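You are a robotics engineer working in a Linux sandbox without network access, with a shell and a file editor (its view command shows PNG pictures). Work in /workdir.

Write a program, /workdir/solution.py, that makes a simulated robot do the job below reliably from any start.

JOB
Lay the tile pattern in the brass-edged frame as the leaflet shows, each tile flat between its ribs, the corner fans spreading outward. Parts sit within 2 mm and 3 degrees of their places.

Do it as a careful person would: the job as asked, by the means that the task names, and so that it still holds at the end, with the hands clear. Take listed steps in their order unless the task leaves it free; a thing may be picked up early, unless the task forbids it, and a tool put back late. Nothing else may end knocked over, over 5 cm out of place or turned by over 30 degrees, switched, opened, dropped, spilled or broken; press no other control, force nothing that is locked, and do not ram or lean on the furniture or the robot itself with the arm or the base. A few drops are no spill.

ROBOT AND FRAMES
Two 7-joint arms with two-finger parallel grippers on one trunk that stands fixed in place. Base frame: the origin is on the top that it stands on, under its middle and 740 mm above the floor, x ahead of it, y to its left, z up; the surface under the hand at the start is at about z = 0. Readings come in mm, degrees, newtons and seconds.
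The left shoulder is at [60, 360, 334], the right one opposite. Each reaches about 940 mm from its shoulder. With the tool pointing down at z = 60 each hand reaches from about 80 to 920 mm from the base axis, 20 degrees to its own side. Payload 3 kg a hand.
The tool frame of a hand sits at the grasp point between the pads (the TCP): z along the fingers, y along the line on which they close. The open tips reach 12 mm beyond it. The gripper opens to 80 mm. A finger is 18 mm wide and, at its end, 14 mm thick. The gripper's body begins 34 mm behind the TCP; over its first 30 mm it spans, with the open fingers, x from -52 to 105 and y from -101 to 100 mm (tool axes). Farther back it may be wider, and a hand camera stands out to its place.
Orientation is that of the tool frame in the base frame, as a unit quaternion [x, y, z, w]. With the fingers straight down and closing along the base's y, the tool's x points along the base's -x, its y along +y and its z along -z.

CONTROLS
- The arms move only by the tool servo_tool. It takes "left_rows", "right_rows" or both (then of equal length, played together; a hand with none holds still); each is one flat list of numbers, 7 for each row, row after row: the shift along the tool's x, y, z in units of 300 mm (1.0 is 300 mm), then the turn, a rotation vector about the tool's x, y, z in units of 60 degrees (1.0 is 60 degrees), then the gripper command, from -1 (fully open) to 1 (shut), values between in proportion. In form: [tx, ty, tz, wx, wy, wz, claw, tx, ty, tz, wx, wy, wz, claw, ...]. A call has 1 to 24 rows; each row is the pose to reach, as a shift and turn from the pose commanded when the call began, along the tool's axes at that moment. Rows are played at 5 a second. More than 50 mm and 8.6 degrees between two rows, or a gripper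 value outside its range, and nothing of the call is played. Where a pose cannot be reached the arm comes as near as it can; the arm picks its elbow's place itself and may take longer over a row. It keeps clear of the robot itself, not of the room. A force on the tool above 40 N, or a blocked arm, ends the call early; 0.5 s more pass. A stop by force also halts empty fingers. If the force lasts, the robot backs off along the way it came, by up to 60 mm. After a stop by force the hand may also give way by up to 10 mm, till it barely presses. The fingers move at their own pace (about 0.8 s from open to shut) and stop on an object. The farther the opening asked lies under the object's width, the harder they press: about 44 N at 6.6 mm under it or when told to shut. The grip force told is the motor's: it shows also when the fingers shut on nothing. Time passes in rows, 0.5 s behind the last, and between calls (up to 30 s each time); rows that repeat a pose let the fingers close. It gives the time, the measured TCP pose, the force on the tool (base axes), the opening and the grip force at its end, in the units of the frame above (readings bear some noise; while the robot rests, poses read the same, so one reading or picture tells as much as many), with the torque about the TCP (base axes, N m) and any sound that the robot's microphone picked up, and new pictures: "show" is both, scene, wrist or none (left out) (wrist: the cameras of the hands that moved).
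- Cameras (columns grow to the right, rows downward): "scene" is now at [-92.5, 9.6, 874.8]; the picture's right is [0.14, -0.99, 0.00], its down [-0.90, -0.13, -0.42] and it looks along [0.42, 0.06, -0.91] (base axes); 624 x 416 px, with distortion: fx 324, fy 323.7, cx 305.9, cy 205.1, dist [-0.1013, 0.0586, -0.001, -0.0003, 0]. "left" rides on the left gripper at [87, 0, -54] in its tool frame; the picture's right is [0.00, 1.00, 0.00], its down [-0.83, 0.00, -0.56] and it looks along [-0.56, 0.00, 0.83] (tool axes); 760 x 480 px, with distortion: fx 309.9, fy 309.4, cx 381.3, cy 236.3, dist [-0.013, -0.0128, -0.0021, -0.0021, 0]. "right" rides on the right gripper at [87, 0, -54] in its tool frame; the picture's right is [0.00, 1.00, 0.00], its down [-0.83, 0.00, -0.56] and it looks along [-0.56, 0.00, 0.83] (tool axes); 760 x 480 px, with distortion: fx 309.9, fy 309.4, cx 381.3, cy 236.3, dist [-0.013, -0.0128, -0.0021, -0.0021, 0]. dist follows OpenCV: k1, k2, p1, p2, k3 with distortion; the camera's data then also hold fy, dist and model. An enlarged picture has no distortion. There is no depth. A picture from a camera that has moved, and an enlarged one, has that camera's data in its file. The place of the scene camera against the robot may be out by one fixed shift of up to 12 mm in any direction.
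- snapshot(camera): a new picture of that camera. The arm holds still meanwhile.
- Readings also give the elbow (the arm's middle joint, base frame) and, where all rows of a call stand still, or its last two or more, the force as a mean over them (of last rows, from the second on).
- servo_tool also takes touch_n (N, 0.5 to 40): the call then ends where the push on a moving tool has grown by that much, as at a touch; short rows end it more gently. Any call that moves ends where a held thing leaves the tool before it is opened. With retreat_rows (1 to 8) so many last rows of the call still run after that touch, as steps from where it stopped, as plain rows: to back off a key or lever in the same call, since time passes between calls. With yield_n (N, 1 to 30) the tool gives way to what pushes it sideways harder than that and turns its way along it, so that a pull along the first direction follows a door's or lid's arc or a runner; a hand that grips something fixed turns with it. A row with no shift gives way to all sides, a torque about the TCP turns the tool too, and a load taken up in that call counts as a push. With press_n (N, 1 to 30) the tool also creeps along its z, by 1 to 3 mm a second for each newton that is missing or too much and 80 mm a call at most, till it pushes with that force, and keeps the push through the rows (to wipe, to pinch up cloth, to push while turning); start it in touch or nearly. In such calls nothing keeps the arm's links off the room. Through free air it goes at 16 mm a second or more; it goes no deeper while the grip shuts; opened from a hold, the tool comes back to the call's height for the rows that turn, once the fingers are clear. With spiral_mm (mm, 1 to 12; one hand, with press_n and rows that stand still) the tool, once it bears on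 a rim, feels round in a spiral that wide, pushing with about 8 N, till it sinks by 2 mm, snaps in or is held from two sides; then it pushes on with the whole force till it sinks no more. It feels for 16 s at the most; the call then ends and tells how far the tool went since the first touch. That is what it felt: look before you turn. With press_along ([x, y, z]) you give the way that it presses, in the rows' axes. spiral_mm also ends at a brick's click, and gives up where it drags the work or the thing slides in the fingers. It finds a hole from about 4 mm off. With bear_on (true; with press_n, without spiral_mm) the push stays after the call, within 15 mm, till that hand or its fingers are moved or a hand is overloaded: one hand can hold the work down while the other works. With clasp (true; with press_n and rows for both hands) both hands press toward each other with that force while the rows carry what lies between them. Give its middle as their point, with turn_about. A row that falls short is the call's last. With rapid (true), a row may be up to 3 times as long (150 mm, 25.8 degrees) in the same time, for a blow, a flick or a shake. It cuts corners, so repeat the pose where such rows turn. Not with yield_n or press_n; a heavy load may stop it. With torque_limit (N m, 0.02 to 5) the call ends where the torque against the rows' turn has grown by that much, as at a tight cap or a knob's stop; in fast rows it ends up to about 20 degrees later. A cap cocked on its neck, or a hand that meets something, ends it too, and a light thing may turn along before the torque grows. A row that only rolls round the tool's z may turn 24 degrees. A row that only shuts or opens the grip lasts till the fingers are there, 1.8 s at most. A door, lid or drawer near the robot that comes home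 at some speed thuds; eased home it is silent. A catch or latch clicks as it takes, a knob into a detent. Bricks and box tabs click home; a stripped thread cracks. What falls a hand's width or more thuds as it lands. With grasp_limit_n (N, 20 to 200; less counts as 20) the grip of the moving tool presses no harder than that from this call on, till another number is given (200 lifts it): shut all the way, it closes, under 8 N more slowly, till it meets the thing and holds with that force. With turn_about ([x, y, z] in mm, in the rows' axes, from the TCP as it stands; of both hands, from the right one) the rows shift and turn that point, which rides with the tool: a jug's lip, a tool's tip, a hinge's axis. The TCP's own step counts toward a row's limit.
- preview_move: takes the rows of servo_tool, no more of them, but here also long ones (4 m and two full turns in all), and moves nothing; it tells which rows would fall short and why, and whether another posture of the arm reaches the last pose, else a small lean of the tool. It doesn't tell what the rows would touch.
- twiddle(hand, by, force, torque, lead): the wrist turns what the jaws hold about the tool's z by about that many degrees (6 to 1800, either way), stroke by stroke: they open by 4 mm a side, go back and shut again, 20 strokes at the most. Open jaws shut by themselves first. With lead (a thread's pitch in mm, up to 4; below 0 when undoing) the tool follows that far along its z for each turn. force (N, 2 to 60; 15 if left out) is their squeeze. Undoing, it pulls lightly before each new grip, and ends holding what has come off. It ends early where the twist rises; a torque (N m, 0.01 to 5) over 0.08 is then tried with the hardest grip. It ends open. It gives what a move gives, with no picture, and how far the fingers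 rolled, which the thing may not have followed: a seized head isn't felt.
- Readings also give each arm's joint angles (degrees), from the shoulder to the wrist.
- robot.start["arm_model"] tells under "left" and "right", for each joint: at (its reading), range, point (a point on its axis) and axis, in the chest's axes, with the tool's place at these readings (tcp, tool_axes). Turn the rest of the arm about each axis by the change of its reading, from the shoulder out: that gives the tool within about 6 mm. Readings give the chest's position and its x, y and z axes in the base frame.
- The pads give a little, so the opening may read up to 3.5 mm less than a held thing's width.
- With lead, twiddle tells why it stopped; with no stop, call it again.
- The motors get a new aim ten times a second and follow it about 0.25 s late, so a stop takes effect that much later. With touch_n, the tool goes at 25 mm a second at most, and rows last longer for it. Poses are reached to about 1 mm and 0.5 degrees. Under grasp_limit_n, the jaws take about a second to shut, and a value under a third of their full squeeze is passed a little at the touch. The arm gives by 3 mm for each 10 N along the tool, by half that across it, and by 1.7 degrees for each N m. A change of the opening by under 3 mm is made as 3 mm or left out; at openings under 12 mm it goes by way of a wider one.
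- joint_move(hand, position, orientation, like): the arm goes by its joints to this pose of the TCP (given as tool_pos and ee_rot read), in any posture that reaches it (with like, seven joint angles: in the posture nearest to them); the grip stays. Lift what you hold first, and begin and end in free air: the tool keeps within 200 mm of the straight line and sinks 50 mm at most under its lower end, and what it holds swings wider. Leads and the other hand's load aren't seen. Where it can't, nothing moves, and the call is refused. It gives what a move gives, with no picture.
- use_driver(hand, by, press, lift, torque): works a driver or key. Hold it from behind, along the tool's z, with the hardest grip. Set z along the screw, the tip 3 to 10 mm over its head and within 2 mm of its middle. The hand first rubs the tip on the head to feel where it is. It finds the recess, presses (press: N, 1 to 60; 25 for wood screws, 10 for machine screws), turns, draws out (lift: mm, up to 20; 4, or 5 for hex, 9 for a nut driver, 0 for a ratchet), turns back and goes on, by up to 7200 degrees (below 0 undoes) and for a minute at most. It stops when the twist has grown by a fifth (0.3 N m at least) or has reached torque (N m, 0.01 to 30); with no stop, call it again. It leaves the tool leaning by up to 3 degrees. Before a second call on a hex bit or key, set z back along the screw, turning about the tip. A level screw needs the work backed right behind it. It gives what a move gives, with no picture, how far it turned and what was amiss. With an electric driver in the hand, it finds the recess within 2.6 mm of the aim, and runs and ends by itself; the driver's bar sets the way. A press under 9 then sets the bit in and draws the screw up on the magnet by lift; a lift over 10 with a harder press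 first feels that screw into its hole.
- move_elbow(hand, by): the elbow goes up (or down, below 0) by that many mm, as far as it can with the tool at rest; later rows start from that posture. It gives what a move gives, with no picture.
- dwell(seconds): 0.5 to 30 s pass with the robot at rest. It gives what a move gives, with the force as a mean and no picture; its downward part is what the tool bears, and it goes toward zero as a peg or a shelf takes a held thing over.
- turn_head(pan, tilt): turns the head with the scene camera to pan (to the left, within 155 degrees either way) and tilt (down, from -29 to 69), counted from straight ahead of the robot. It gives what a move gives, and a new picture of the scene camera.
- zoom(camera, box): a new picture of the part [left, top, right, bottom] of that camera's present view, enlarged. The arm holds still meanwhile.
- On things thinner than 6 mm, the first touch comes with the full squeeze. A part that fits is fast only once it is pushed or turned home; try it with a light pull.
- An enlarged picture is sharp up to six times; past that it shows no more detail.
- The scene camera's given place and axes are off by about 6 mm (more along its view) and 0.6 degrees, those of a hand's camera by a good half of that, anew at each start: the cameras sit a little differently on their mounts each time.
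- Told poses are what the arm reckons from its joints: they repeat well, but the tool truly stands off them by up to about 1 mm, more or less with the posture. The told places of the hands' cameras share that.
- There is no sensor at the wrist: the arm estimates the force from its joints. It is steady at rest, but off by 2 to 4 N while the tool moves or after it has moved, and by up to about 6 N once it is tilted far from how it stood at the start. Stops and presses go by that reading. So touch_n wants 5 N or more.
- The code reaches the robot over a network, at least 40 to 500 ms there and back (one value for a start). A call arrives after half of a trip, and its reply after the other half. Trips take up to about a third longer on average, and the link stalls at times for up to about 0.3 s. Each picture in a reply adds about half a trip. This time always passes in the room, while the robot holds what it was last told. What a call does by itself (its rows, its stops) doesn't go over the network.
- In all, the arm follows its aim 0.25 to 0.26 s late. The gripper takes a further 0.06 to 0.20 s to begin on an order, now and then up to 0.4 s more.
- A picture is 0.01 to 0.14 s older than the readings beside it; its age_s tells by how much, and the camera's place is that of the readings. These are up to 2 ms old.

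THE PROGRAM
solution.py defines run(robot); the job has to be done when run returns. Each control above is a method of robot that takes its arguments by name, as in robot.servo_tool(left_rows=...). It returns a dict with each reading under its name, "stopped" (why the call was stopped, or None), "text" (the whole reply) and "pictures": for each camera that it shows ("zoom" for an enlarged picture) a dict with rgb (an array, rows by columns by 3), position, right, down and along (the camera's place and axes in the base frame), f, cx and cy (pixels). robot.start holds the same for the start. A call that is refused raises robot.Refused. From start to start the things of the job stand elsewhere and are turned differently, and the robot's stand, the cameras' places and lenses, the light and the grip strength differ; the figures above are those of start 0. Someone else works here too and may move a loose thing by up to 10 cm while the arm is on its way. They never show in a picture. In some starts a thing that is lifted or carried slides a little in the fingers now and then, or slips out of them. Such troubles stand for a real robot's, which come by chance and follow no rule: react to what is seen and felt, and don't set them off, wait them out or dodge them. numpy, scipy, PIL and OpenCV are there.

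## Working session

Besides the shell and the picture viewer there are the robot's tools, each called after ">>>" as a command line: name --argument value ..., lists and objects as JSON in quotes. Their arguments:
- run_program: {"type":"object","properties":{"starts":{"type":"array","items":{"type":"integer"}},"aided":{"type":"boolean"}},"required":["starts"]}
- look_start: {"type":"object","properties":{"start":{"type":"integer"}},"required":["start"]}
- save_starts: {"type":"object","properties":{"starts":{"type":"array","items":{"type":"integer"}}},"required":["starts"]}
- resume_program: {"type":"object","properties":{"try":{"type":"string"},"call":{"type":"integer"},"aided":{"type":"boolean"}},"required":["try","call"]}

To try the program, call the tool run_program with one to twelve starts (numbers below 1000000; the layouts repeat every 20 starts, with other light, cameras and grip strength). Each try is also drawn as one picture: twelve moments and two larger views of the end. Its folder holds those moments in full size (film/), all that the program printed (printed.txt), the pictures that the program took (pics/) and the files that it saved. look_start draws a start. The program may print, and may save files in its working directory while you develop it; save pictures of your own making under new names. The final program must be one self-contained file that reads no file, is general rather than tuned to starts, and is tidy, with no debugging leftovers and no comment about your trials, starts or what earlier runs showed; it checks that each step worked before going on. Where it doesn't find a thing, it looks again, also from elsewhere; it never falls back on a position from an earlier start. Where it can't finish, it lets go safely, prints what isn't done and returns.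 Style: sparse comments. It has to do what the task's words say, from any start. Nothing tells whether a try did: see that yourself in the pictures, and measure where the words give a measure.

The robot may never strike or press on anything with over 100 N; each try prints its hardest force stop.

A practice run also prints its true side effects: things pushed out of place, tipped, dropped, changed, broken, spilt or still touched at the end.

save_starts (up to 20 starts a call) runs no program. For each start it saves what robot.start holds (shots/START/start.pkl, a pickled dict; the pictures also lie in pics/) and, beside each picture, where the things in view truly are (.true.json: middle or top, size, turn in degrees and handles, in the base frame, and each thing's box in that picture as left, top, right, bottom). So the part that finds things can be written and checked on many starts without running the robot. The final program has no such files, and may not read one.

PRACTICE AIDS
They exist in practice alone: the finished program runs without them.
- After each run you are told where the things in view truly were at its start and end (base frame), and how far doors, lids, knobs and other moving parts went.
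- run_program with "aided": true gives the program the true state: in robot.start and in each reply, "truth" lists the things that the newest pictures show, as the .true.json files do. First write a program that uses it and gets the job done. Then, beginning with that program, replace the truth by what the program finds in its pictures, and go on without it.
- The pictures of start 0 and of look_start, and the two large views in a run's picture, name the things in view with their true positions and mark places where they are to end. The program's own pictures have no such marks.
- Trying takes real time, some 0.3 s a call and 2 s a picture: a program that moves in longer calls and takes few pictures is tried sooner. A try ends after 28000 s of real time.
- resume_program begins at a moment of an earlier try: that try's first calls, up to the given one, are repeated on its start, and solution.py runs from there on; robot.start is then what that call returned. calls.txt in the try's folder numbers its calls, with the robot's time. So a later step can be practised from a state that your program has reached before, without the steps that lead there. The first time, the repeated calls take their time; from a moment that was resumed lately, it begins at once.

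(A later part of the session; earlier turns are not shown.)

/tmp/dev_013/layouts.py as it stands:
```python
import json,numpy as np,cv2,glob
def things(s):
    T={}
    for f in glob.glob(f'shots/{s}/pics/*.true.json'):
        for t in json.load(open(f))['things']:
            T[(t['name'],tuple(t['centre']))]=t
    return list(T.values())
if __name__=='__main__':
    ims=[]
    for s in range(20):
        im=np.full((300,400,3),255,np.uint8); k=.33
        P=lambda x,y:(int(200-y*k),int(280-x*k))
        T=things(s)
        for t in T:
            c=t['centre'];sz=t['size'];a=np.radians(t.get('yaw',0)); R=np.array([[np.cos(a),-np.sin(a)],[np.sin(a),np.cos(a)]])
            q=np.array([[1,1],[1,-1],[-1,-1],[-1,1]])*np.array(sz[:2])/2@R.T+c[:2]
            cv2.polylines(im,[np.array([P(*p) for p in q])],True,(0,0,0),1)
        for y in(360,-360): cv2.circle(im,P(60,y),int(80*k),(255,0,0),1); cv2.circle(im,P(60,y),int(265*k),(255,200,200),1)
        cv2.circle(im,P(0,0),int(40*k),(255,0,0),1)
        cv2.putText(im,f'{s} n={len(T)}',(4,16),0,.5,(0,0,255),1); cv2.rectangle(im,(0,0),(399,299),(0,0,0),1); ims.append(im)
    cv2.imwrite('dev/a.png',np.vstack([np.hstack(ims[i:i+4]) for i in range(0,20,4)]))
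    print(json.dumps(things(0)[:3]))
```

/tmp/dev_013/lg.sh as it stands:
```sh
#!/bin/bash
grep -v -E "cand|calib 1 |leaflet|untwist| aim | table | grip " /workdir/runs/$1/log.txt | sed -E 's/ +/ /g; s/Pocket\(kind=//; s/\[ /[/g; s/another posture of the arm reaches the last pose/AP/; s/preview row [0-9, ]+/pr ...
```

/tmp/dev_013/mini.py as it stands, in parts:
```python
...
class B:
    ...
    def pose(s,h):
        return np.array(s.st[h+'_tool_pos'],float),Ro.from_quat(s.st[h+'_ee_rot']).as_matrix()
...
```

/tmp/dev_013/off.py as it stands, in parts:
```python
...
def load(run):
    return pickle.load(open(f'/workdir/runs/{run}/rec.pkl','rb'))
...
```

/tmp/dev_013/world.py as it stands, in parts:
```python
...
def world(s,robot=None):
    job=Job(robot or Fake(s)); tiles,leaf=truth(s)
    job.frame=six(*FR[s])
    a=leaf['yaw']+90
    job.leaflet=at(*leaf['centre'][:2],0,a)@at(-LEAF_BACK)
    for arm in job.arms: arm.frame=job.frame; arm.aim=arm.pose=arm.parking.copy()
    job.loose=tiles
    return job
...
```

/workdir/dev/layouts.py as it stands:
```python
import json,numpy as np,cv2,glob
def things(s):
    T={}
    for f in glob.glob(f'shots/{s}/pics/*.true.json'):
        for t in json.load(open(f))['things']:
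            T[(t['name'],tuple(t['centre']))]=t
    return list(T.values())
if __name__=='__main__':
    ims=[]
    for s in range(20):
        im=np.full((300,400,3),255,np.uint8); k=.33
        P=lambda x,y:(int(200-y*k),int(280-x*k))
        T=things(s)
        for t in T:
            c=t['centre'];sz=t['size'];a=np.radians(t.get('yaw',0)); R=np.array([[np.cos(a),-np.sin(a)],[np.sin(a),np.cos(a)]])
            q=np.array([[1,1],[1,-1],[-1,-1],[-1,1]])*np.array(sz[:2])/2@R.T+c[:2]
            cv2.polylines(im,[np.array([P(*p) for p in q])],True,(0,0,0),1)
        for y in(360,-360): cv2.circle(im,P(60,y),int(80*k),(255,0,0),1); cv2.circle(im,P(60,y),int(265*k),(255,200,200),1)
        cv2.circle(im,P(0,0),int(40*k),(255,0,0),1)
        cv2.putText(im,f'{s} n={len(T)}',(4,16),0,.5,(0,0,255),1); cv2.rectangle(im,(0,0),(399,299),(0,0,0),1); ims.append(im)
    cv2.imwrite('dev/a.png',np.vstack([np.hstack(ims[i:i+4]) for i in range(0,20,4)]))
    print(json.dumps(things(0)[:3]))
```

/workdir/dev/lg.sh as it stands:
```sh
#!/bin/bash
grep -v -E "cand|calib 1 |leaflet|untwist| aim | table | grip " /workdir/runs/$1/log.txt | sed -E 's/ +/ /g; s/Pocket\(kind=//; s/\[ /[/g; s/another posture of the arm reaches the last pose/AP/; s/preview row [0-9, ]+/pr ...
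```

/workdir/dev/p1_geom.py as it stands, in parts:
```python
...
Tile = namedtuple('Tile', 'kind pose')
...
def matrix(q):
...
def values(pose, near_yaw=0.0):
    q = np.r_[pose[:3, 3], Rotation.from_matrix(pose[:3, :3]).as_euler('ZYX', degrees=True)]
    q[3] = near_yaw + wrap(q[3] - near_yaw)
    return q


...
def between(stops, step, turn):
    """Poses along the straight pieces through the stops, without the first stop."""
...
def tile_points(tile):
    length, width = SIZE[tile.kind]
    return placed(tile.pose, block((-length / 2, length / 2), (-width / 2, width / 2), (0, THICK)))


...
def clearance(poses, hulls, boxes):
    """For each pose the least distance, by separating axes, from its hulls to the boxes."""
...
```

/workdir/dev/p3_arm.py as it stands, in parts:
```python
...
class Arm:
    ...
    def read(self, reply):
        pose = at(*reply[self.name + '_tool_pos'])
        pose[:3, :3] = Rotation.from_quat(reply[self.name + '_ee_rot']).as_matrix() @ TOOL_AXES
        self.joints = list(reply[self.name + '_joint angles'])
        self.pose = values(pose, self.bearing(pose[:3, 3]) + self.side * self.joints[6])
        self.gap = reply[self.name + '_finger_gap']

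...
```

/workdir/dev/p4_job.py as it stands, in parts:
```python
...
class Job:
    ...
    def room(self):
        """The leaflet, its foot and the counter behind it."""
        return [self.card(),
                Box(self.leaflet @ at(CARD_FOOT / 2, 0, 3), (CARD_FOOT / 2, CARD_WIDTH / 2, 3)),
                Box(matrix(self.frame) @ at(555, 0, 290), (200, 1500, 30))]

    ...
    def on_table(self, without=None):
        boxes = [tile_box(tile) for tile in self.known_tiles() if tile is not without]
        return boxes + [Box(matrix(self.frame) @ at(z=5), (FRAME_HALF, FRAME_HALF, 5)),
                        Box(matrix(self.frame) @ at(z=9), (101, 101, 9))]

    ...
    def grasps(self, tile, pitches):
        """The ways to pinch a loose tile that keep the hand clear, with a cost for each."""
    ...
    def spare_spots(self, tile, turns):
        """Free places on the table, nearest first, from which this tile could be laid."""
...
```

```bash
cd /workdir; dev/lg.sh 014_start1 200 | head -70; echo ......; dev/lg.sh 014_start10 200 | tail -75 | head -50
```

```text
1 parked [-47.6, -31.8, -19.5, 153.1, -12.1, 57.7, 12.1]
3 parked [-32.1, -36.0, -34.3, 152.5, -22.3, 60.3, 20.5]
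29 calib 8 [-0. -0.17 -4.15 -0.26 0.3 -0.09] [305.74 149.96 0. 0.15 0. 0. ] 167.75 0.69
32 bed left 24.5
33 calib 8 [-0.18 -0. -4.18 -0.23 0.32 -0.04] [305.63 149.82 0.2 0.19 0. 0. ] 165.62 0.39
68 calib 10 [1.88 -1.14 2.97 0.01 0.05 0.29] [304.94 149.98 0. -0. 0. 0. ] 157.0 0.64
71 bed right 24.2
72 calib 10 [1.84 -1.32 3.19 -0.03 0.05 0.28] [304.81 149.91 -0.1 0.04 0. 0. ] 167.4 0.49
85 PLAN 'flower', x=0, y=0, yaw=0) left [413.56 345.3 15.3 -32.91 0. 0. ] 0.19 17.65
87 hover flower [-0.59 -0.5 -0.33 1.43 0. 0. ] 0.54
92 held [0.42 0.07 -15.53 89.95 -0. -0.11] 0.6
96 held [0.32 0.62 -15.82 89.95 -0. -0.51] 0.67
98 down -7.0
103 press -0.1
106 PLAN 'green', x=44, y=-22, yaw=90) left [238.24 -45.6 15.3 -115.04 0. 0. ] -89.81 10.36
108 hover green [-0.67 0.18 0. 0.12 0. 0. ] 0.58
113 held [-0.25 0.17 -15.64 179.64 -0.35 0. ] 0.52
117 held [-0.09 -0.07 -15.76 179.69 -0.31 0. ] 0.63
123 down -0.1
128 press 0.0
134 preview(row 16: the arm would meet the other arm; short by 42.0 mm and 11.0 degrees; no clear posture reaches the last pose from here)
135 preview(row 18: the arm would meet the other arm; short by 48.0 mm and 0.0 degrees; no clear posture reaches the last pose from here)
136 preview(row 16: the arm would meet the other arm; short by 31.0 mm and 8.0 degrees; no clear posture reaches the last pose from here)
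137 preview(row 18: the arm would meet the other arm; short by 37.0 mm and 0.0 degrees; no clear posture reaches the last pose from here)
138 preview(row 16: the arm would meet the other arm; short by 52.0 mm and 13.0 degrees; no clear posture reaches the last pose from here)
139 preview(row 18: the arm would meet the other arm; short by 75.0 mm and 0.0 degrees; no clear posture reaches the last pose from here)
140 preview(row 16: the arm would meet the other arm; short by 24.0 mm and 6.0 degrees; no clear posture reaches the last pose from here)
141 preview(row 18: the arm would meet the other arm; short by 37.0 mm and 0.0 degrees; no clear posture reaches the last pose from here)
142 preview(row 16: the arm would meet the robot's body; short by 61.0 mm and 16.0 degrees; no clear posture reaches the last pose from here)
143 preview(row 18: the arm would meet the other arm; short by 62.0 mm and 0.0 degrees; no clear posture reaches the last pose from here)
144 preview(row 16: the arm would meet the robot's body; short by 13.0 mm and 3.0 degrees; no clear posture reaches the last pose from here)
145 preview(row 19: the arm would meet the other arm; short by 49.0 mm and 0.0 degrees; no clear posture reaches the last pose from here)
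146 preview(row 16: the arm would meet the other arm; short by 70.0 mm and 18.0 degrees; no clear posture reaches the last pose from here)
147 preview(row 17: the arm would meet the other arm; short by 36.0 mm and 0.0 degrees; no clear posture reaches the last pose from here)
148 preview(row 17: the arm would meet the robot's body; short by 69.0 mm and 18.0 degrees; no clear posture reaches the last pose from here)
149 preview(row 19: the arm would meet the robot's body; short by 49.0 mm and 0.0 degrees; no clear posture reaches the last pose from here)
150 preview(row 16: the arm would meet the robot's body; short by 24.0 mm and 6.0 degrees; no clear posture reaches the last pose from here)
151 preview(row 19: the arm would meet the other arm; short by 60.0 mm and 0.0 degrees; no clear posture reaches the last pose from here)
152 preview(row 16: the arm would meet the other arm; short by 65.0 mm and 17.0 degrees; no clear posture reaches the last pose from here)
153 preview(row 17: the arm would meet the other arm; short by 28.0 mm and 0.0 degrees; no clear posture reaches the last pose from here)
154 preview(row 15: the arm would meet the other arm; short by 7.0 mm and 2.0 degrees; no clear posture reaches the last pose from here)
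155 preview(row 17: the arm would meet the other arm; short by 42.0 mm and 0.0 degrees; no clear posture reaches the last pose from here)
156 preview(row 17: the arm would meet the robot's body; short by 57.0 mm and 15.0 degrees; no clear posture reaches the last pose from here)
157 preview(row 18: the arm would meet the other arm; short by 40.0 mm and 0.0 degrees; no clear posture reaches the last pose from here)
158 preview(row 16: the arm would meet the robot's body; short by 35.0 mm and 9.0 degrees; no clear posture reaches the last pose from here)
159 preview(row 19: the arm would meet the other arm; short by 73.0 mm and 0.0 degrees; no clear posture reaches the last pose from here)
160 preview(row 16: the arm would meet the other arm; short by 57.0 mm and 15.0 degrees; no clear posture reaches the last pose from here)
161 preview(row 17: the arm would meet the other arm; short by 20.0 mm and 0.0 degrees; no clear posture reaches the last pose from here)
162 preview(row 15: the arm would meet the other arm; short by 12.0 mm and 3.0 degrees; no clear posture reaches the last pose from here)
163 preview(row 17: the arm would meet the other arm; short by 49.0 mm and 0.0 degrees; no clear posture reaches the last pose from here)
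164 preview(row 16: the arm would meet the robot's body; short by 7.0 mm and 2.0 degrees; no clear posture reaches the last pose from here)
165 preview(row 19: the arm would meet the other arm; short by 49.0 mm and 0.0 degrees; no clear posture reaches the last pose from here)
166 preview(row 17: the arm would meet the robot's body; short by 64.0 mm and 17.0 degrees; no clear posture reaches the last pose from here)
167 preview(row 19: the arm would meet the other arm; short by 37.0 mm and 0.0 degrees; no clear posture reaches the last pose from here)
167 RETRY no way to take a green tile
168 preview(row 16: the arm would meet the other arm; short by 47.0 mm and 7.0 degrees; no clear posture reaches the last pose from here; it does with the tool turned by [26.0, 15.0, 0.0] degrees abou
169 preview(row 16: the arm would meet the other arm; short by 51.0 mm and 0.0 degrees; no clear posture reaches the last pose from here; it does with the tool turned by [26.0, 15.0, 0.0] degrees abou
170 preview(row 16: the arm would meet the other arm; short by 47.0 mm and 11.0 degrees; no clear posture reaches the last pose from here)
171 preview(row 17: the arm would meet the other arm; short by 62.0 mm and 0.0 degrees; no clear posture reaches the last pose from here)
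172 preview(row 16: the arm would meet the other arm; short by 46.0 mm and 14.0 degrees; no clear posture reaches the last pose from here)
173 preview(row 19: the arm would meet the other arm; short by 57.0 mm and 0.0 degrees; no clear posture reaches the last pose from here)
174 preview(row 15: the arm would meet the other arm; short by 41.0 mm and 9.0 degrees; no clear posture reaches the last pose from here; it does with the tool turned by [26.0, 15.0, 0.0] degrees abou
175 preview(row 14: the arm would meet the other arm; short by 57.0 mm and 4.0 degrees; no clear posture reaches the last pose from here)
176 preview(row 15: the arm would meet the other arm; short by 53.0 mm and 4.0 degrees; no clear posture reaches the last pose from here)
177 preview(row 13: the arm would meet the other arm; short by 18.0 mm and 2.0 degrees; no clear posture reaches the last pose from here)
178 preview(row 15: the arm would meet the other arm; short by 81.0 mm and 10.0 degrees; no clear posture reaches the last pose from here)
179 preview(row 17: the arm would meet the other arm; short by 62.0 mm and 0.0 degrees; no clear posture reaches the last pose from here)
180 preview(row 14: the arm would meet the other arm; short by 56.0 mm and 9.0 degrees; no clear posture reaches the last pose from here)
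181 preview(row 17: the arm would meet the other arm; short by 66.0 mm and 5.0 degrees; no clear posture reaches the last pose from here)
182 preview(row 19: the arm would meet the other arm; short by 62.0 mm and 0.0 degrees; no clear posture reaches the last pose from here)
......
548 held [-0.16 -0.05 -15.46 0.28 -0.06 -0. ] 0.73
552 held [-0.13 -0.1 -15.37 0.15 -0.22 -0. ] 0.83
555 down -0.1
560 press -0.3
563 PLAN 'corner', x=82, y=82, yaw=0) right [442.28 -224.68 15.3 21.76 0. 0. ] 89.93 17.37
565 hover corner [-0.48 -0.7 -0.49 0.3 0. 0. ] 0.77
570 held [0.34 0.32 -15.38 -90.23 0. 0. ] 0.72
574 held [0.31 -0.04 -15.4 -90.18 0. 0.04] 0.83
578 down -0.1
583 press -0.1
590 RELAY corner left [575.72 194.47 17.64 -122.26 -20. 0. ] [414.56 127.26 17.64 -77.26 -20. 0. ] 32.99
593 hover corner [0.05 -0.52 -0.14 -0.93 0. 0. ] 0.58
598 held [-3.89 0.2 -17.16 90.09 -0.03 20.05] 0.61
606 preview(row 2: joint 1, 6 at its end (1 is at the shoulder); short by 3.0 mm and 7.0 degrees; AP)
607 preview(row 2: joint 1, 6 at its end (1 is at the shoulder); short by 4.0 mm and 4.0 degrees; AP)
608 preview(row 1: joint 1, 6 at its end (1 is at the shoulder); short by 5.0 mm and 2.0 degrees; AP)
609 preview(row 7: joint 5, 6 at its end (1 is at the shoulder); short by 33.0 mm and 8.0 degrees; AP)
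610 preview(row 3: joint 1, 6 at its end (1 is at the shoulder); short by 3.0 mm and 14.0 degrees; AP)
611 preview(row 3: joint 1, 6 at its end (1 is at the shoulder); short by 10.0 mm and 6.0 degrees; AP)
611 back left [534.64 235.08 53.23 -102.26 -20. 0. ]
612 RETRY the left arm stopped: the arm fell short
614 preview(row 6: joint 5, 6 at its end (1 is at the shoulder); short by 59.0 mm and 13.0 degrees; AP)
615 preview(row 8: joint 5, 6 at its end (1 is at the shoulder); short by 65.0 mm and 16.0 degrees; AP)
616 preview(row 2: joint 6, 7 at its end (1 is at the shoulder); short by 78.0 mm and 1.0 degrees; AP)
616 back left [582.6 204.86 53.21 -123.19 -20. 0. ]
617 RETRY the left arm stopped: the arm fell short
619 preview(row 6: joint 5, 6 at its end (1 is at the shoulder); short by 39.0 mm and 9.0 degrees; AP)
620 preview(row 8: joint 5, 6 at its end (1 is at the shoulder); short by 53.0 mm and 14.0 degrees; AP)
621 preview(row 2: joint 6, 7 at its end (1 is at the shoulder); short by 68.0 mm and 1.0 degrees; AP)
621 back left [200.6 699.9 300. 69.96 -0.12 -0.23]
622 RETRY the left arm stopped: the arm fell short
623 preview(row 1: joint 5, 6 at its end (1 is at the shoulder); short by 60.0 mm and 15.0 degrees; AP)
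624 preview(row 1: joint 5, 6 at its end (1 is at the shoulder); short by 59.0 mm and 15.0 degrees; AP)
625 preview(row 1: joint 5, 6 at its end (1 is at the shoulder); short by 69.0 mm and 14.0 degrees; AP)
625 RETRY no free way for the left arm
626 preview(row 1: joint 5, 6 at its end (1 is at the shoulder); short by 60.0 mm and 15.0 degrees; AP)
627 preview(row 1: joint 5, 6 at its end (1 is at the shoulder); short by 59.0 mm and 15.0 degrees; AP)
628 preview(row 1: joint 5, 6 at its end (1 is at the shoulder); short by 69.0 mm and 14.0 degrees; AP)
628 RETRY no free way for the left arm
629 preview(row 1: joint 5, 6 at its end (1 is at the shoulder); short by 60.0 mm and 15.0 degrees; AP)
630 preview(row 1: joint 5, 6 at its end (1 is at the shoulder); short by 59.0 mm and 15.0 degrees; AP)
631 preview(row 1: joint 5, 6 at its end (1 is at the shoulder); short by 69.0 mm and 14.0 degrees; AP)
631 RETRY no free way for the left arm
632 preview(row 1: joint 5, 6 at its end (1 is at the shoulder); short by 60.0 mm and 15.0 degrees; AP)
633 preview(row 1: joint 5, 6 at its end (1 is at the shoulder); short by 59.0 mm and 15.0 degrees; AP)
634 preview(row 1: joint 5, 6 at its end (1 is at the shoulder); short by 69.0 mm and 14.0 degrees; AP)
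634 RETRY no free way for the left arm
635 preview(row 1: joint 5, 6 at its end (1 is at the shoulder); short by 60.0 mm and 15.0 degrees; AP)
636 preview(row 1: joint 5, 6 at its end (1 is at the shoulder); short by 59.0 mm and 15.0 degrees; AP)
637 preview(row 1: joint 5, 6 at its end (1 is at the shoulder); short by 69.0 mm and 14.0 degrees; AP)
```

View /workdir/runs/014_start10/film.png

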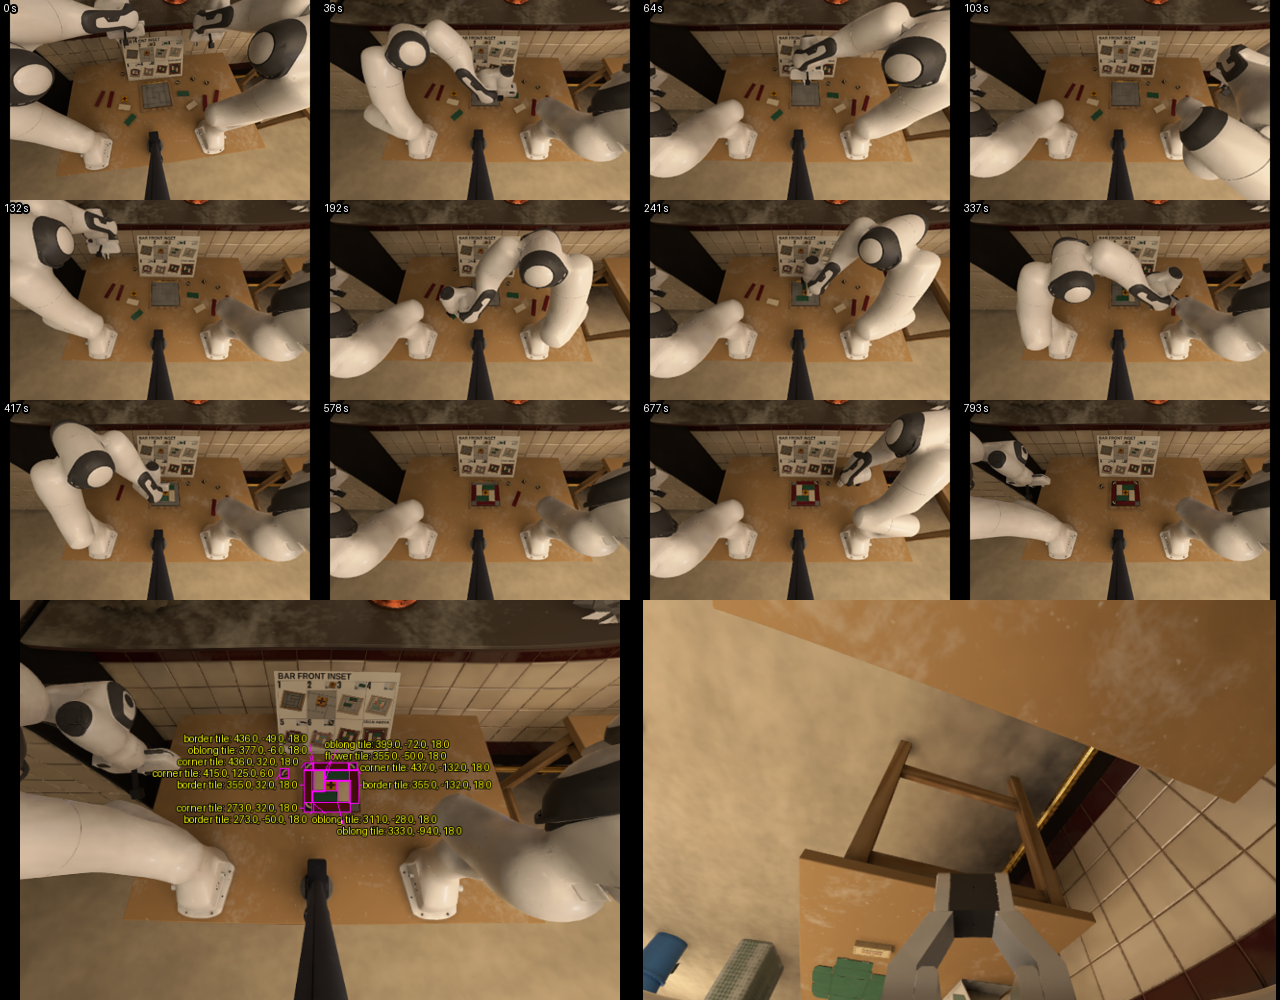

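```bash
cd /workdir; cat > dev/t24.py <<'E'
exec(open('/workdir/dev/off.py').read())
run,a,b,side=sys.argv[1],int(sys.argv[2]),int(sys.argv[3]),sys.argv[4]
for r in load(run):
    if r[0]=='call' and a<=r[1]<=b and 'time' in r[4] and r[2] not in('zoom','snapshot'):
        d=r[4]; print(r[1],r[2][:5],d[side+'_tool_pos'],np.round(d[side+'_joint angles']),np.round(d[side+'_elbow']),(d.get('stopped') or '')[:40])
E
python3 dev/t24.py 014_start10 583 625 left; python3 - <<'E'
import pickle
s=pickle.load(open('/workdir/shots/10/start.pkl','rb'))
import pprint; pprint.pprint(s['arm_model'],width=200)
print(s['chest position'], s['left_joint angles'], s['left_tool_pos'], s['left_elbow'])
E
dev/lg.sh 014_start1 260 | sed -n '70,400p' | grep -v "would meet" | head -30
```

```text
583 servo [200.2, 700.0, 299.9] [-30. -37. -36. 152. -24.  61.  22.] [-82. 334. 627.] stopped in row 9 (right hand): the force
584 servo [200.2, 700.0, 299.9] [-30. -37. -36. 152. -24.  61.  22.] [-82. 334. 627.] 
586 servo [200.2, 700.0, 300.0] [-30. -37. -36. 152. -24.  61.  22.] [-82. 334. 627.] 
587 servo [200.3, 699.9, 299.9] [-30. -37. -36. 152. -24.  61.  22.] [-82. 334. 627.] 
588 joint [200.3, 699.9, 299.9] [-30. -37. -36. 152. -24.  61.  22.] [-82. 334. 627.] 
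591 servo [476.6, 352.3, 139.4] [ 82. -12. -86. 156.   5.  20. -76.] [133. 431. 645.] 
592 servo [586.3, 212.5, 75.1] [ 140.  -43. -129.  121.  -22.   41.  -99.] [296. 476. 528.] 
594 servo [578.3, 199.8, 35.9] [ 144.  -47. -133.  121.  -25.   37.  -98.] [314. 469. 508.] 
595 servo [574.5, 193.4, 14.5] [ 145.  -51. -134.  120.  -30.   35.  -95.] [324. 474. 489.] stopped in row 14 (left hand): the force
596 servo [575.5, 194.5, 17.7] [ 144.  -51. -134.  120.  -30.   36.  -95.] [322. 475. 491.] 
597 servo [575.5, 194.5, 17.5] [ 144.  -51. -134.  120.  -30.   36.  -95.] [323. 475. 491.] 
599 servo [582.0, 205.0, 53.6] [ 140.  -48. -129.  121.  -28.   40.  -96.] [307. 483. 509.] 
601 servo [411.6, 140.5, 53.2] [ 160.  -25. -140.  158.  -14.   -7.  -48.] [257. 376. 594.] 
602 servo [414.2, 127.7, 17.6] [ 160.  -43. -124.  143.   77.  -19. -132.] [318. 379. 533.] stopped in row 21 (left hand): the force
603 servo [414.2, 127.7, 17.6] [ 160.  -43. -124.  143.   77.  -19. -132.] [318. 379. 533.] 
604 servo [411.1, 142.4, 59.5] [ 150.  -42. -114.  141.  101.  -23. -157.] [304. 412. 545.] 
605 servo [411.1, 143.4, 61.1] [ 150.  -43. -113.  141.  102.  -24. -158.] [304. 415. 544.] 
612 servo [471.3, 188.1, 56.5] [ 145.  -53. -117.  122.  125.  -33. -209.] [328. 460. 492.] 
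613 servo [470.5, 190.1, 60.8] [ 144.  -53. -116.  122.  125.  -33. -209.] [325. 462. 495.] 
617 servo [470.4, 190.0, 60.8] [ 144.  -53. -116.  122.  125.  -33. -209.] [326. 462. 495.] 
618 servo [470.3, 190.8, 61.8] [ 144.  -53. -116.  123.  125.  -33. -209.] [325. 463. 495.] 
622 servo [310.3, 488.9, 199.9] [  26.  -15.  -48.  150.  163.  -33. -185.] [ 59. 429. 653.] 
{'left': {'at': [24.05, 2.64, 5.22, 113.95, -0.26, 63.44, 29.39],
          'axis': [[0.0, 0.0, -1.0], [0.4075, 0.9132, 0.0], [-0.042, 0.0187, -0.9989], [0.4888, 0.8724, -0.0042], [-0.7793, 0.4388, 0.4474], [0.4906, 0.8714, -0.0001], [0.0003, -0.0001, 1.0]],
          'point': [[60.0, 360.0, 0.0], [60.0, 360.0, 0.0], [73.3, 354.1, 315.7], [145.2, 313.8, 311.9], [476.8, 127.5, 213.9], [476.8, 127.5, 213.9], [553.4, 84.3, 106.9]],
          'range': [[-164.0, 164.0], [-99.0, 99.0], [-164.0, 164.0], [6.0, 174.0], [-164.0, 164.0], [-33.0, 179.0], [-209.0, 119.0]],
          'slides': [False, False, False, False, False, False, False],
          'tcp': [553.4, 84.4, 6.9],
          'tool_axes': [[-1.0, -0.0003, 0.0003], [-0.0003, 1.0, 0.0001], [-0.0003, 0.0001, -1.0]]},
 'right': {'at': [-2.45, -6.24, 0.39, 134.66, 0.04, 51.58, -2.08],
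           'axis': [[0.0, 0.0, 1.0], [0.0427, 0.9991, 0.0], [-0.1086, 0.0046, 0.9941], [0.0359, 0.9994, -0.0007], [0.783, -0.0286, -0.6214], [0.0363, 0.9993, -0.0002], [0.0, -0.0002, -1.0]],
           'point': [[60.0, -360.0, 0.0], [60.0, -360.0, 0.0], [25.7, -358.5, 314.2], [107.6, -361.5, 323.1], [459.5, -374.2, 149.2], [459.5, -374.2, 149.2], [547.5, -377.5, 42.2]],
           'range': [[-164.0, 164.0], [-99.0, 99.0], [-164.0, 164.0], [6.0, 174.0], [-164.0, 164.0], [-33.0, 179.0], [-209.0, 119.0]],
           'slides': [False, False, False, False, False, False, False],
           'tcp': [547.5, -377.5, -57.8],
           'tool_axes': [[-1.0, 0.0, 0.0], [0.0, 1.0, -0.0002], [0.0, -0.0002, -1.0]]}}
[-0.2, 0.0, 334.0] [24.0, 2.6, 5.2, 114.0, -0.3, 63.4, 29.4] [553.4, 84.3, 340.9] [145.1, 314.0, 646.0]
227 RETRY no way to take a green tile
287 RETRY no way to take a green tile
347 RETRY no way to take a green tile
407 RETRY no way to take a green tile
467 RETRY no way to take a green tile
527 RETRY no way to take a green tile
```

View /workdir/runs/014_start1/film.png

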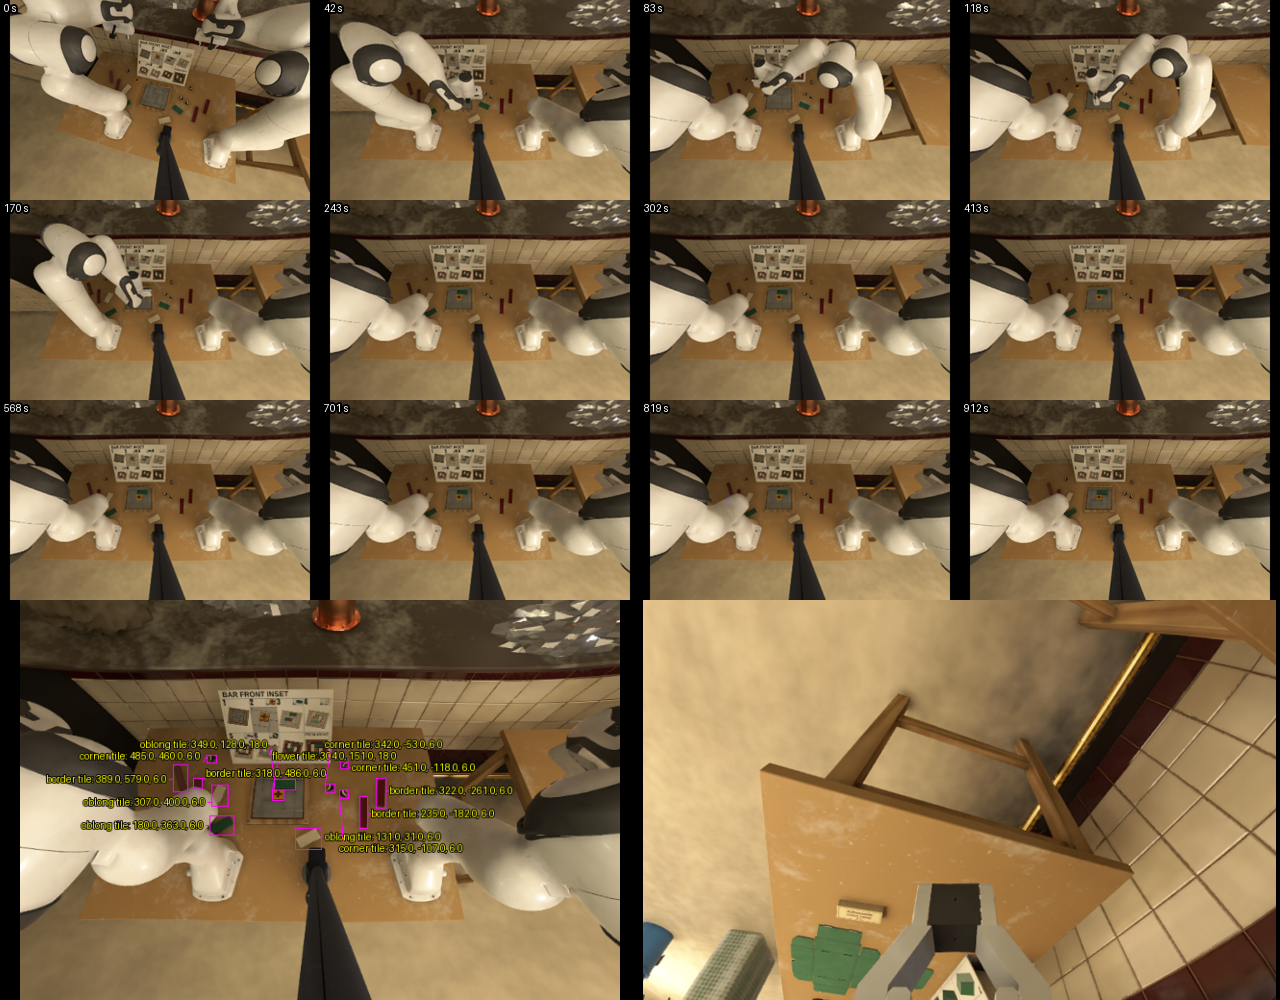

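```bash
cd /workdir; cat dev/world.py dev/t20.py; cat > dev/t25.py <<'E'
exec(open('/workdir/dev/off.py').read())
for run in sys.argv[1:]:
    R=[r for r in load(run) if r[0]=='call' and 'time' in r[4]]
    for side in('left','right'):
        J=np.array([r[4][side+'_joint angles'] for r in R])
        print(run,side,J.min(0).round(),J.max(0).round())
E
python3 dev/t25.py 014_start{0,3,4,10,14}; grep -h -E "PLAN|RELAY|DRAG|RETRY|back|fallen|preview" runs/014_start{0,3,14}/log.txt | grep -v PLAN | cut -c1-190 | sed -E 's/ +/ /g' | head -60
```

```text
exec(open('/workdir/dev/off.py').read())
exec(open('/workdir/dev/p3_arm.py').read()); exec(open('/workdir/dev/p4_job.py').read())
import re,os
def truth(s):
    T=things(s); tiles=[]; leaf=None; n=0
    for t in T:
        c=t['centre']; sz=t['size']
        if 'leaflet' in t['name']: leaf=t; continue
        if 'tile' not in t['name']: continue
        k=t['name'].split()[0]
        if k=='oblong': k='green'
        tiles.append(Tile(k,at(c[0],c[1],0,t.get('yaw',0))))
    return tiles,leaf
FR={0:(305,50),1:(305,150),2:(405,150),3:(405,0),4:(405,50),5:(405,50),6:(405,50),7:(405,-50),8:(405,50),9:(405,100),10:(355,-50),11:(405,0),12:(405,150),13:(405,100),14:(355,-50),15:(405,50),16:(405,0),17:(305,0),18:(405,50),19:(355,0)}
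class Fake:
    class Refused(Exception): pass
    def __init__(s,n): s.start=pickle.load(open(f'/workdir/shots/{n}/start.pkl','rb'))
def world(s,robot=None):
    job=Job(robot or Fake(s)); tiles,leaf=truth(s)
    job.frame=six(*FR[s])
    a=leaf['yaw']+90
    job.leaflet=at(*leaf['centre'][:2],0,a)@at(-LEAF_BACK)
    for arm in job.arms: arm.frame=job.frame; arm.aim=arm.pose=arm.parking.copy()
    job.loose=tiles
    return job
LEAF_BACK=97.0
exec(open('/workdir/dev/world.py').read())
from multiprocessing import Pool
def one(s):
    job=world(s); out=[]
    order=['flower','green','border','corner']
    for kind in order:
        for t in [t for t in job.loose if t.kind==kind]:
            pk=[p for p in POCKETS if p.kind==kind or (kind=='green' and p.kind=='cream')]
            pl=job.direct_plans([t],pk)
            if not pl or pl[0][0]>28:
                g=sorted(job.grasps(t,(0,10,-10,20,-20,30,40)),key=lambda g:g.cost)
                v=values(t.pose)
                out.append(f"{s} {kind} ({v[0]:.0f},{v[1]:.0f},{v[3]:.0f}) direct "+(f"{pl[0][0]:.0f} {pl[0][1].arm.name[0]} {pl[0][1].pose[3]:.0f}" if pl else '-')+" | awk "+(' ; '.join(f"{x.cost:.0f} {x.arm.name[0]} {x.pose[3]:.0f} p{x.pose[4]:.0f}" for x in g[:2]) if g else 'NONE'))
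        job.loose=[t for t in job.loose if t.kind!=kind]
    return out
if __name__=='__main__':
    print(os.cpu_count())
    for o in Pool(4).map(one,range(20)):
        for l in o: print(l)
014_start0 left [ -71.  -58.  -35.   71.  -66.   -6. -130.] [ 68.  60. 100. 173.  32.  96.  67.]
014_start0 right [ -75.  -66.  -96.   56.  -52.   -5. -177.] [ 87.  74.  52. 170.  44.  83.  69.]
014_start3 left [ -78.  -62.  -59.   64.  -51.    3. -145.] [ 89.  67.  45. 169. 101.  80.  83.]
014_start3 right [ -78.  -52.  -46.   53.  -52.   -1. -108.] [ 65.  74.  51. 167.  16.  67.  78.]
014_start4 left [ -56.  -53.  -54.   50.  -41.   -5. -119.] [ 63.  73.  50. 171.  30.  71. 120.]
014_start4 right [ -57.  -51.  -35.  100.  -44.    3. -129.] [ 76.  46.  49. 168.  95.  67.  60.]
014_start10 left [ -58.  -74. -140.   91.  -57.  -33. -209.] [160.  53.  47. 171. 163.  89.  67.]
014_start10 right [ -62.  -51.  -44.  115.  -44.   -6. -116.] [ 49.  40.  66. 172.  31.  69.  58.]
014_start14 left [ -65.  -64.  -47.   54.  -45.    1. -126.] [ 53.  77.  50. 170.  14.  74.  84.]
014_start14 right [-164.  -51.  -53.   93.  -66.   -4. -118.] [ 62.  87. 118. 170.  23. 102.  58.]
134 preview row 16, 17 (row 16: the arm would meet the other arm; short by 33.0 mm and 9.0 degrees; no clear posture reaches the last pose from here; it does with the tool turned by [7.0, 
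135 preview row 18, 19 (row 18: the arm would meet the other arm; short by 42.0 mm and 0.0 degrees; no clear posture reaches the last pose from here; it does with the tool turned by [7.0, 
136 preview row 16, 17 (row 16: the arm would meet the other arm; short by 40.0 mm and 10.0 degrees; no clear posture reaches the last pose from here; it does with the tool turned by [14.0
137 preview row 18, 19 (row 18: the arm would meet the other arm; short by 48.0 mm and 0.0 degrees; no clear posture reaches the last pose from here; it does with the tool turned by [14.0,
138 preview row 16, 17 (row 16: the arm would meet the other arm; short by 26.0 mm and 7.0 degrees; another posture of the arm reaches the last pose)
139 preview row 18, 19 (row 18: the arm would meet the other arm; short by 35.0 mm and 0.0 degrees; another posture of the arm reaches the last pose)
140 preview row 16, 17 (row 16: the arm would meet the other arm; short by 45.0 mm and 12.0 degrees; no clear posture reaches the last pose from here; it does with the tool turned by [14.0
141 preview row 18, 19 (row 18: the arm would meet the other arm; short by 58.0 mm and 0.0 degrees; no clear posture reaches the last pose from here; it does with the tool turned by [14.0,
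142 preview row 16, 17 (row 16: the arm would meet the other arm; short by 20.0 mm and 5.0 degrees; another posture of the arm reaches the last pose)
143 preview row 18, 19 (row 18: the arm would meet the other arm; short by 27.0 mm and 0.0 degrees; another posture of the arm reaches the last pose)
145 RELAY green left [203.38 268.13 18.21 -73.38 40. 0. ] [ 269. -162.84 18.21 -73.38 40. 0. ] 42.68
222 preview row 13 (row 13: the arm would meet the robot's body; short by 6.0 mm and 0.0 degrees; no clear posture reaches the last pose from here; it does with the tool turned by [-2.0, 1
223 preview row 14 (row 14: the arm would meet the robot's body; short by 8.0 mm and 0.0 degrees; no clear posture reaches the last pose from here; it does with the tool turned by [-12.0, 
225 RELAY cream left [125.28 -66.44 17.64 -84.21 20. -0. ] [ 176.07 -125.84 17.64 -174.21 20. 0. ] 35.51
338 preview row 4, 5 (row 4: the arm would meet the other arm; short by 42.0 mm and 1.0 degrees; another posture of the arm reaches the last pose)
339 preview row 5, 6 (row 5: the arm would meet the other arm; short by 52.0 mm and 0.0 degrees; another posture of the arm reaches the last pose)
340 preview row 6, 7 (row 6: the arm would meet the other arm; short by 46.0 mm and 0.0 degrees; another posture of the arm reaches the last pose)
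341 preview row 4, 5 (row 4: the arm would meet the other arm; short by 53.0 mm and 2.0 degrees; another posture of the arm reaches the last pose)
342 preview row 5, 6, 7 (row 5: the arm would meet the other arm; short by 12.0 mm and 0.0 degrees; another posture of the arm reaches the last pose)
343 preview row 6, 7 (row 6: the arm would meet the other arm; short by 46.0 mm and 0.0 degrees; another posture of the arm reaches the last pose)
344 preview row 4, 5 (row 4: the arm would meet the other arm; short by 54.0 mm and 2.0 degrees; no clear posture reaches the last pose from here; it does with the tool turned by [9.0, 12.
345 preview row 5, 6 (row 5: the arm would meet the other arm; short by 62.0 mm and 3.0 degrees; no clear posture reaches the last pose from here; it does with the tool turned by [9.0, 12.
346 preview row 6, 7 (row 6: the arm would meet the other arm; short by 59.0 mm and 0.0 degrees; no clear posture reaches the last pose from here; it does with the tool turned by [9.0, 12.
347 preview row 5, 6, 7, 8 (row 5: the arm would meet the robot's body; short by 33.0 mm and 23.0 degrees; no clear posture reaches the last pose from here)
348 preview row 6, 7, 8 (row 6: the arm would meet the other arm; short by 58.0 mm and 23.0 degrees; no clear posture reaches the last pose from here)
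349 preview row 10, 11, 12 (row 10: the arm would meet the robot's body; short by 10.0 mm and 0.0 degrees; no clear posture reaches the last pose from here)
350 preview row 5, 6, 7, 8 (row 5: the arm would meet the robot's body; short by 36.0 mm and 25.0 degrees; no clear posture reaches the last pose from here)
351 preview row 6, 7, 8 (row 6: the arm would meet the robot's body; short by 61.0 mm and 24.0 degrees; no clear posture reaches the last pose from here)
352 preview row 10, 11, 12 (row 10: the arm would meet the robot's body; short by 21.0 mm and 0.0 degrees; no clear posture reaches the last pose from here)
353 preview row 5, 6, 7, 8 (row 5: the arm would meet the other arm; short by 26.0 mm and 18.0 degrees; no clear posture reaches the last pose from here)
354 preview row 6, 7, 8 (row 6: the arm would meet the robot's body; short by 42.0 mm and 16.0 degrees; no clear posture reaches the last pose from here)
355 preview row 9, 10, 11 (row 9: the arm would meet the robot's body; short by 7.0 mm and 0.0 degrees; no clear posture reaches the last pose from here)
356 preview row 4, 5 (row 4: the arm would meet the other arm; short by 54.0 mm and 2.0 degrees; no clear posture reaches the last pose from here; it does with the tool turned by [19.0, 24
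357 preview row 6, 7 (row 6: the arm would meet the other arm; short by 62.0 mm and 0.0 degrees; no clear posture reaches the last pose from here; it does with the tool turned by [19.0, 24
358 preview row 8, 9 (row 8: the arm would meet the other arm; short by 64.0 mm and 0.0 degrees; no clear posture reaches the last pose from here; it does with the tool turned by [19.0, 24
359 preview row 4, 5, 6, 7, 8 (row 4: the arm would meet the robot's body; short by 4.0 mm and 3.0 degrees; no clear posture reaches the last pose from here)
360 preview row 6, 7, 8, 9, 10 (row 6: the arm would meet the robot's body; short by 5.0 mm and 4.0 degrees; no clear posture reaches the last pose from here)
361 preview row 10, 11, 12 (row 10: the arm would meet the robot's body; short by 30.0 mm and 0.0 degrees; no clear posture reaches the last pose from here)
362 preview row 4, 5 (row 4: the arm would meet the other arm; short by 64.0 mm and 2.0 degrees; no clear posture reaches the last pose from here)
363 preview row 5, 6, 7 (row 5: the arm would meet the other arm; short by 10.0 mm and 0.0 degrees; no clear posture reaches the last pose from here)
364 preview row 8, 9 (row 8: the arm would meet the other arm; short by 65.0 mm and 0.0 degrees; no clear posture reaches the last pose from here)
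365 preview row 5, 6, 7, 8 (row 5: the arm would meet the robot's body; short by 15.0 mm and 10.0 degrees; no clear posture reaches the last pose from here)
366 preview row 8, 9, 10 (row 8: the arm would meet the robot's body; short by 22.0 mm and 0.0 degrees; no clear posture reaches the last pose from here)
367 preview row 10, 11 (row 10: the arm would meet the robot's body; short by 53.0 mm and 0.0 degrees; no clear posture reaches the last pose from here)
369 RELAY border right [214.22 369.7 17.64 186.63 -20. 0. ] [250.6 251.81 17.64 186.63 -20. 0. ] 25.15
396 RETRY the right arm stopped: stopped in row 4 (right hand): the held thing left the tool; the commanded pose is now the measured one
411 fallen border [383.43 150.57 36.23 19.99 -0.7 -34.37] [384.92 150.29 35.2 19.08 -2.98 -34.72] -6.61 0.2
165 RETRY the cream tile is not where it was
177 fallen cream [ 319.82 -270.54 6.63 38.08 2.3 19.16] [ 320.91 -270.32 4.58 40.21 -1.41 14.8 ] 0.42 0.51
181 RETRY the cream tile is not where it was
193 fallen cream [ 321.31 -270.16 3.91 39.9 0.2 19.46] [ 322.12 -270.66 0.43 40.01 -0.18 2.53] 0.58 0.52
434 RELAY corner left [ 620.41 275.91 17.64 -109.42 -20. 0. ] [465. 174.78 17.64 -64.42 -20. 0. ] 21.7
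89 RETRY the flower tile is not where it was
101 fallen flower [373.31 179.09 -0.62 -70.54 -5.73 -0.87] [372.81 179.41 -1.19 -70.08 -0.06 0.41] 0.5 0.46
```

```bash
cd /workdir; cat > dev/t26.py <<'E'
exec(open('/workdir/dev/world.py').read())
job=world(1)
tile=[t for t in job.loose if abs(t.pose[0,3]-180)<3][0]
now, shape = values(tile.pose), [tile_points(Tile(tile.kind, np.eye(4)))]
boxes = job.on_table(tile) + job.room()
t=time.time()
spots=list(job.spare_spots(tile,(0,)))
print(time.time()-t,len(spots))
for s in spots[:12]: print(s, clearance(matrix(between([now, s], 8, 8)), shape, boxes).min())
for g in sorted(job.grasps(tile,(0, 10, -10, 20, -20, 30, 40)),key=lambda g:g.cost)[:40:2]: print(g.cost,g.arm.name,g.pose)
E
python3 dev/t26.py; dev/lg.sh 014_start0 200 | sed -n '/^369/,/^470/p' | grep -v preview; grep cand runs/014_start0/log.txt | tail -12
```

```text
0.2738001346588135 0
44.655369384722924 right [180.  363.   15.3 121.    0.    0. ]
47.84152106030794 right [183.61 357.    15.3  121.     0.     0.  ]
48.75119374497088 right [180.   363.    16.68 121.    10.     0.  ]
50.90554425570069 right [176.39 369.    16.68 121.   -10.     0.  ]
51.65625864157326 right [172.79 375.    15.3  121.     0.     0.  ]
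52.66247262391379 right [176.39 369.    16.68 121.    10.     0.  ]
54.35732980615793 right [172.79 375.    16.68 121.   -10.     0.  ]
56.918328050441986 right [172.79 375.    16.68 121.    10.     0.  ]
369 RELAY border right [214.22 369.7 17.64 186.63 -20. 0. ] [250.6 251.81 17.64 186.63 -20. 0. ] 25.15
371 hover border [-0.14 -0.1 -0.5 -0.07 0. 0. ] 0.63
376 held [3.72 -0.35 -20.2 -179.72 -19.97 -0.1 ] 0.46
386 PLAN 'border', x=82, y=0, yaw=90) right [243. 251.08 15.3 186.28 0. 0. ] 90.03 20.71
388 hover border [0.74 -0.06 -0.01 -0.1 0. 0. ] 0.5
393 held [-0.07 -0.25 -15.86 -179.95 -0.23 -0. ] 0.54
396 STOP stopped in row 4 (right hand): the held thing left the tool; the commanded pose is now the measured one
396 RETRY the right arm stopped: stopped in row 4 (right hand): the held thing left the tool; the commanded pose is now the measured one
411 fallen border [383.43 150.57 36.23 19.99 -0.7 -34.37] [384.92 150.29 35.2 19.08 -2.98 -34.72] -6.61 0.2
421 PLAN 'border', x=82, y=0, yaw=90) right [264.82 221.32 15.3 171.84 0. 0. ] 90.03 19.93
424 hover border [0.18 0.25 -0.14 -0.24 0. 0. ] 0.5
429 held [0.6 -0.22 -15.75 0.27 -0.02 -0. ] 0.59
433 held [0.76 -0.22 -16.86 0.27 0.46 0. ] 0.61
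439 down -0.2
444 press -0.2
447 PLAN 'corner', x=-82, y=82, yaw=90) right [362.88 -199.09 15.3 38.81 0. 0. ] 90.03 11.49
449 hover corner [0.25 0.17 -0.41 -0.62 0. 0. ] 0.73
451 STOP stopped in row 13 (right hand): the force on the tool passed its limit at 40 N (the readings are from after the stop); the commanded pose is now the measured one
454 held [-0.28 -0.19 -15.25 -0.33 -0.04 0. ] 0.64
458 held [-0.24 -0.35 -15.3 -0.03 0.46 -0. ] 0.78
460 down -0.3
465 press -0.3
468 PLAN 'corner', x=82, y=-82, yaw=270) right [360.26 -138.22 15.3 11.67 0. 0. ] 0.03 11.37
470 hover corner [0.33 -0.11 -0.33 -0.72 0. 0. ] 0.74
417 cand corner [ 78.85 -14.95   3.64] 0.83 0.15 0.06
417 cand corner [ 362.88 -199.09   38.81] 0.82 0.62 0.94
417 cand corner [ 434.02 -222.38   79.72] 0.79 0.62 0.94
417 cand corner [ 360.26 -138.22  -78.33] 0.75 0.67 0.94
417 cand corner [115.52 359.05 -90.32] 0.62 0.09 0.29
417 cand corner [ 75.45 357.97 -47.51] 0.6 0.08 0.12
417 cand corner [ 83.66 306.09 -53.29] 0.57 0.18 0.09
417 cand corner [ 273.04 -135.25  -38.19] 0.52 0.1 0.43
418 cand corner [ 450.23  380.85 -102.92] 0.78 0.62 0.93
418 cand corner [ 75.28 755.45 -83.57] 0.6 0.06 0.38
418 cand corner [ 75.09 293.34 -59.81] 0.57 0.16 0.57
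418 cand corner [ 636.09  760.35 -179.15] 0.55 0.07 0.13
```

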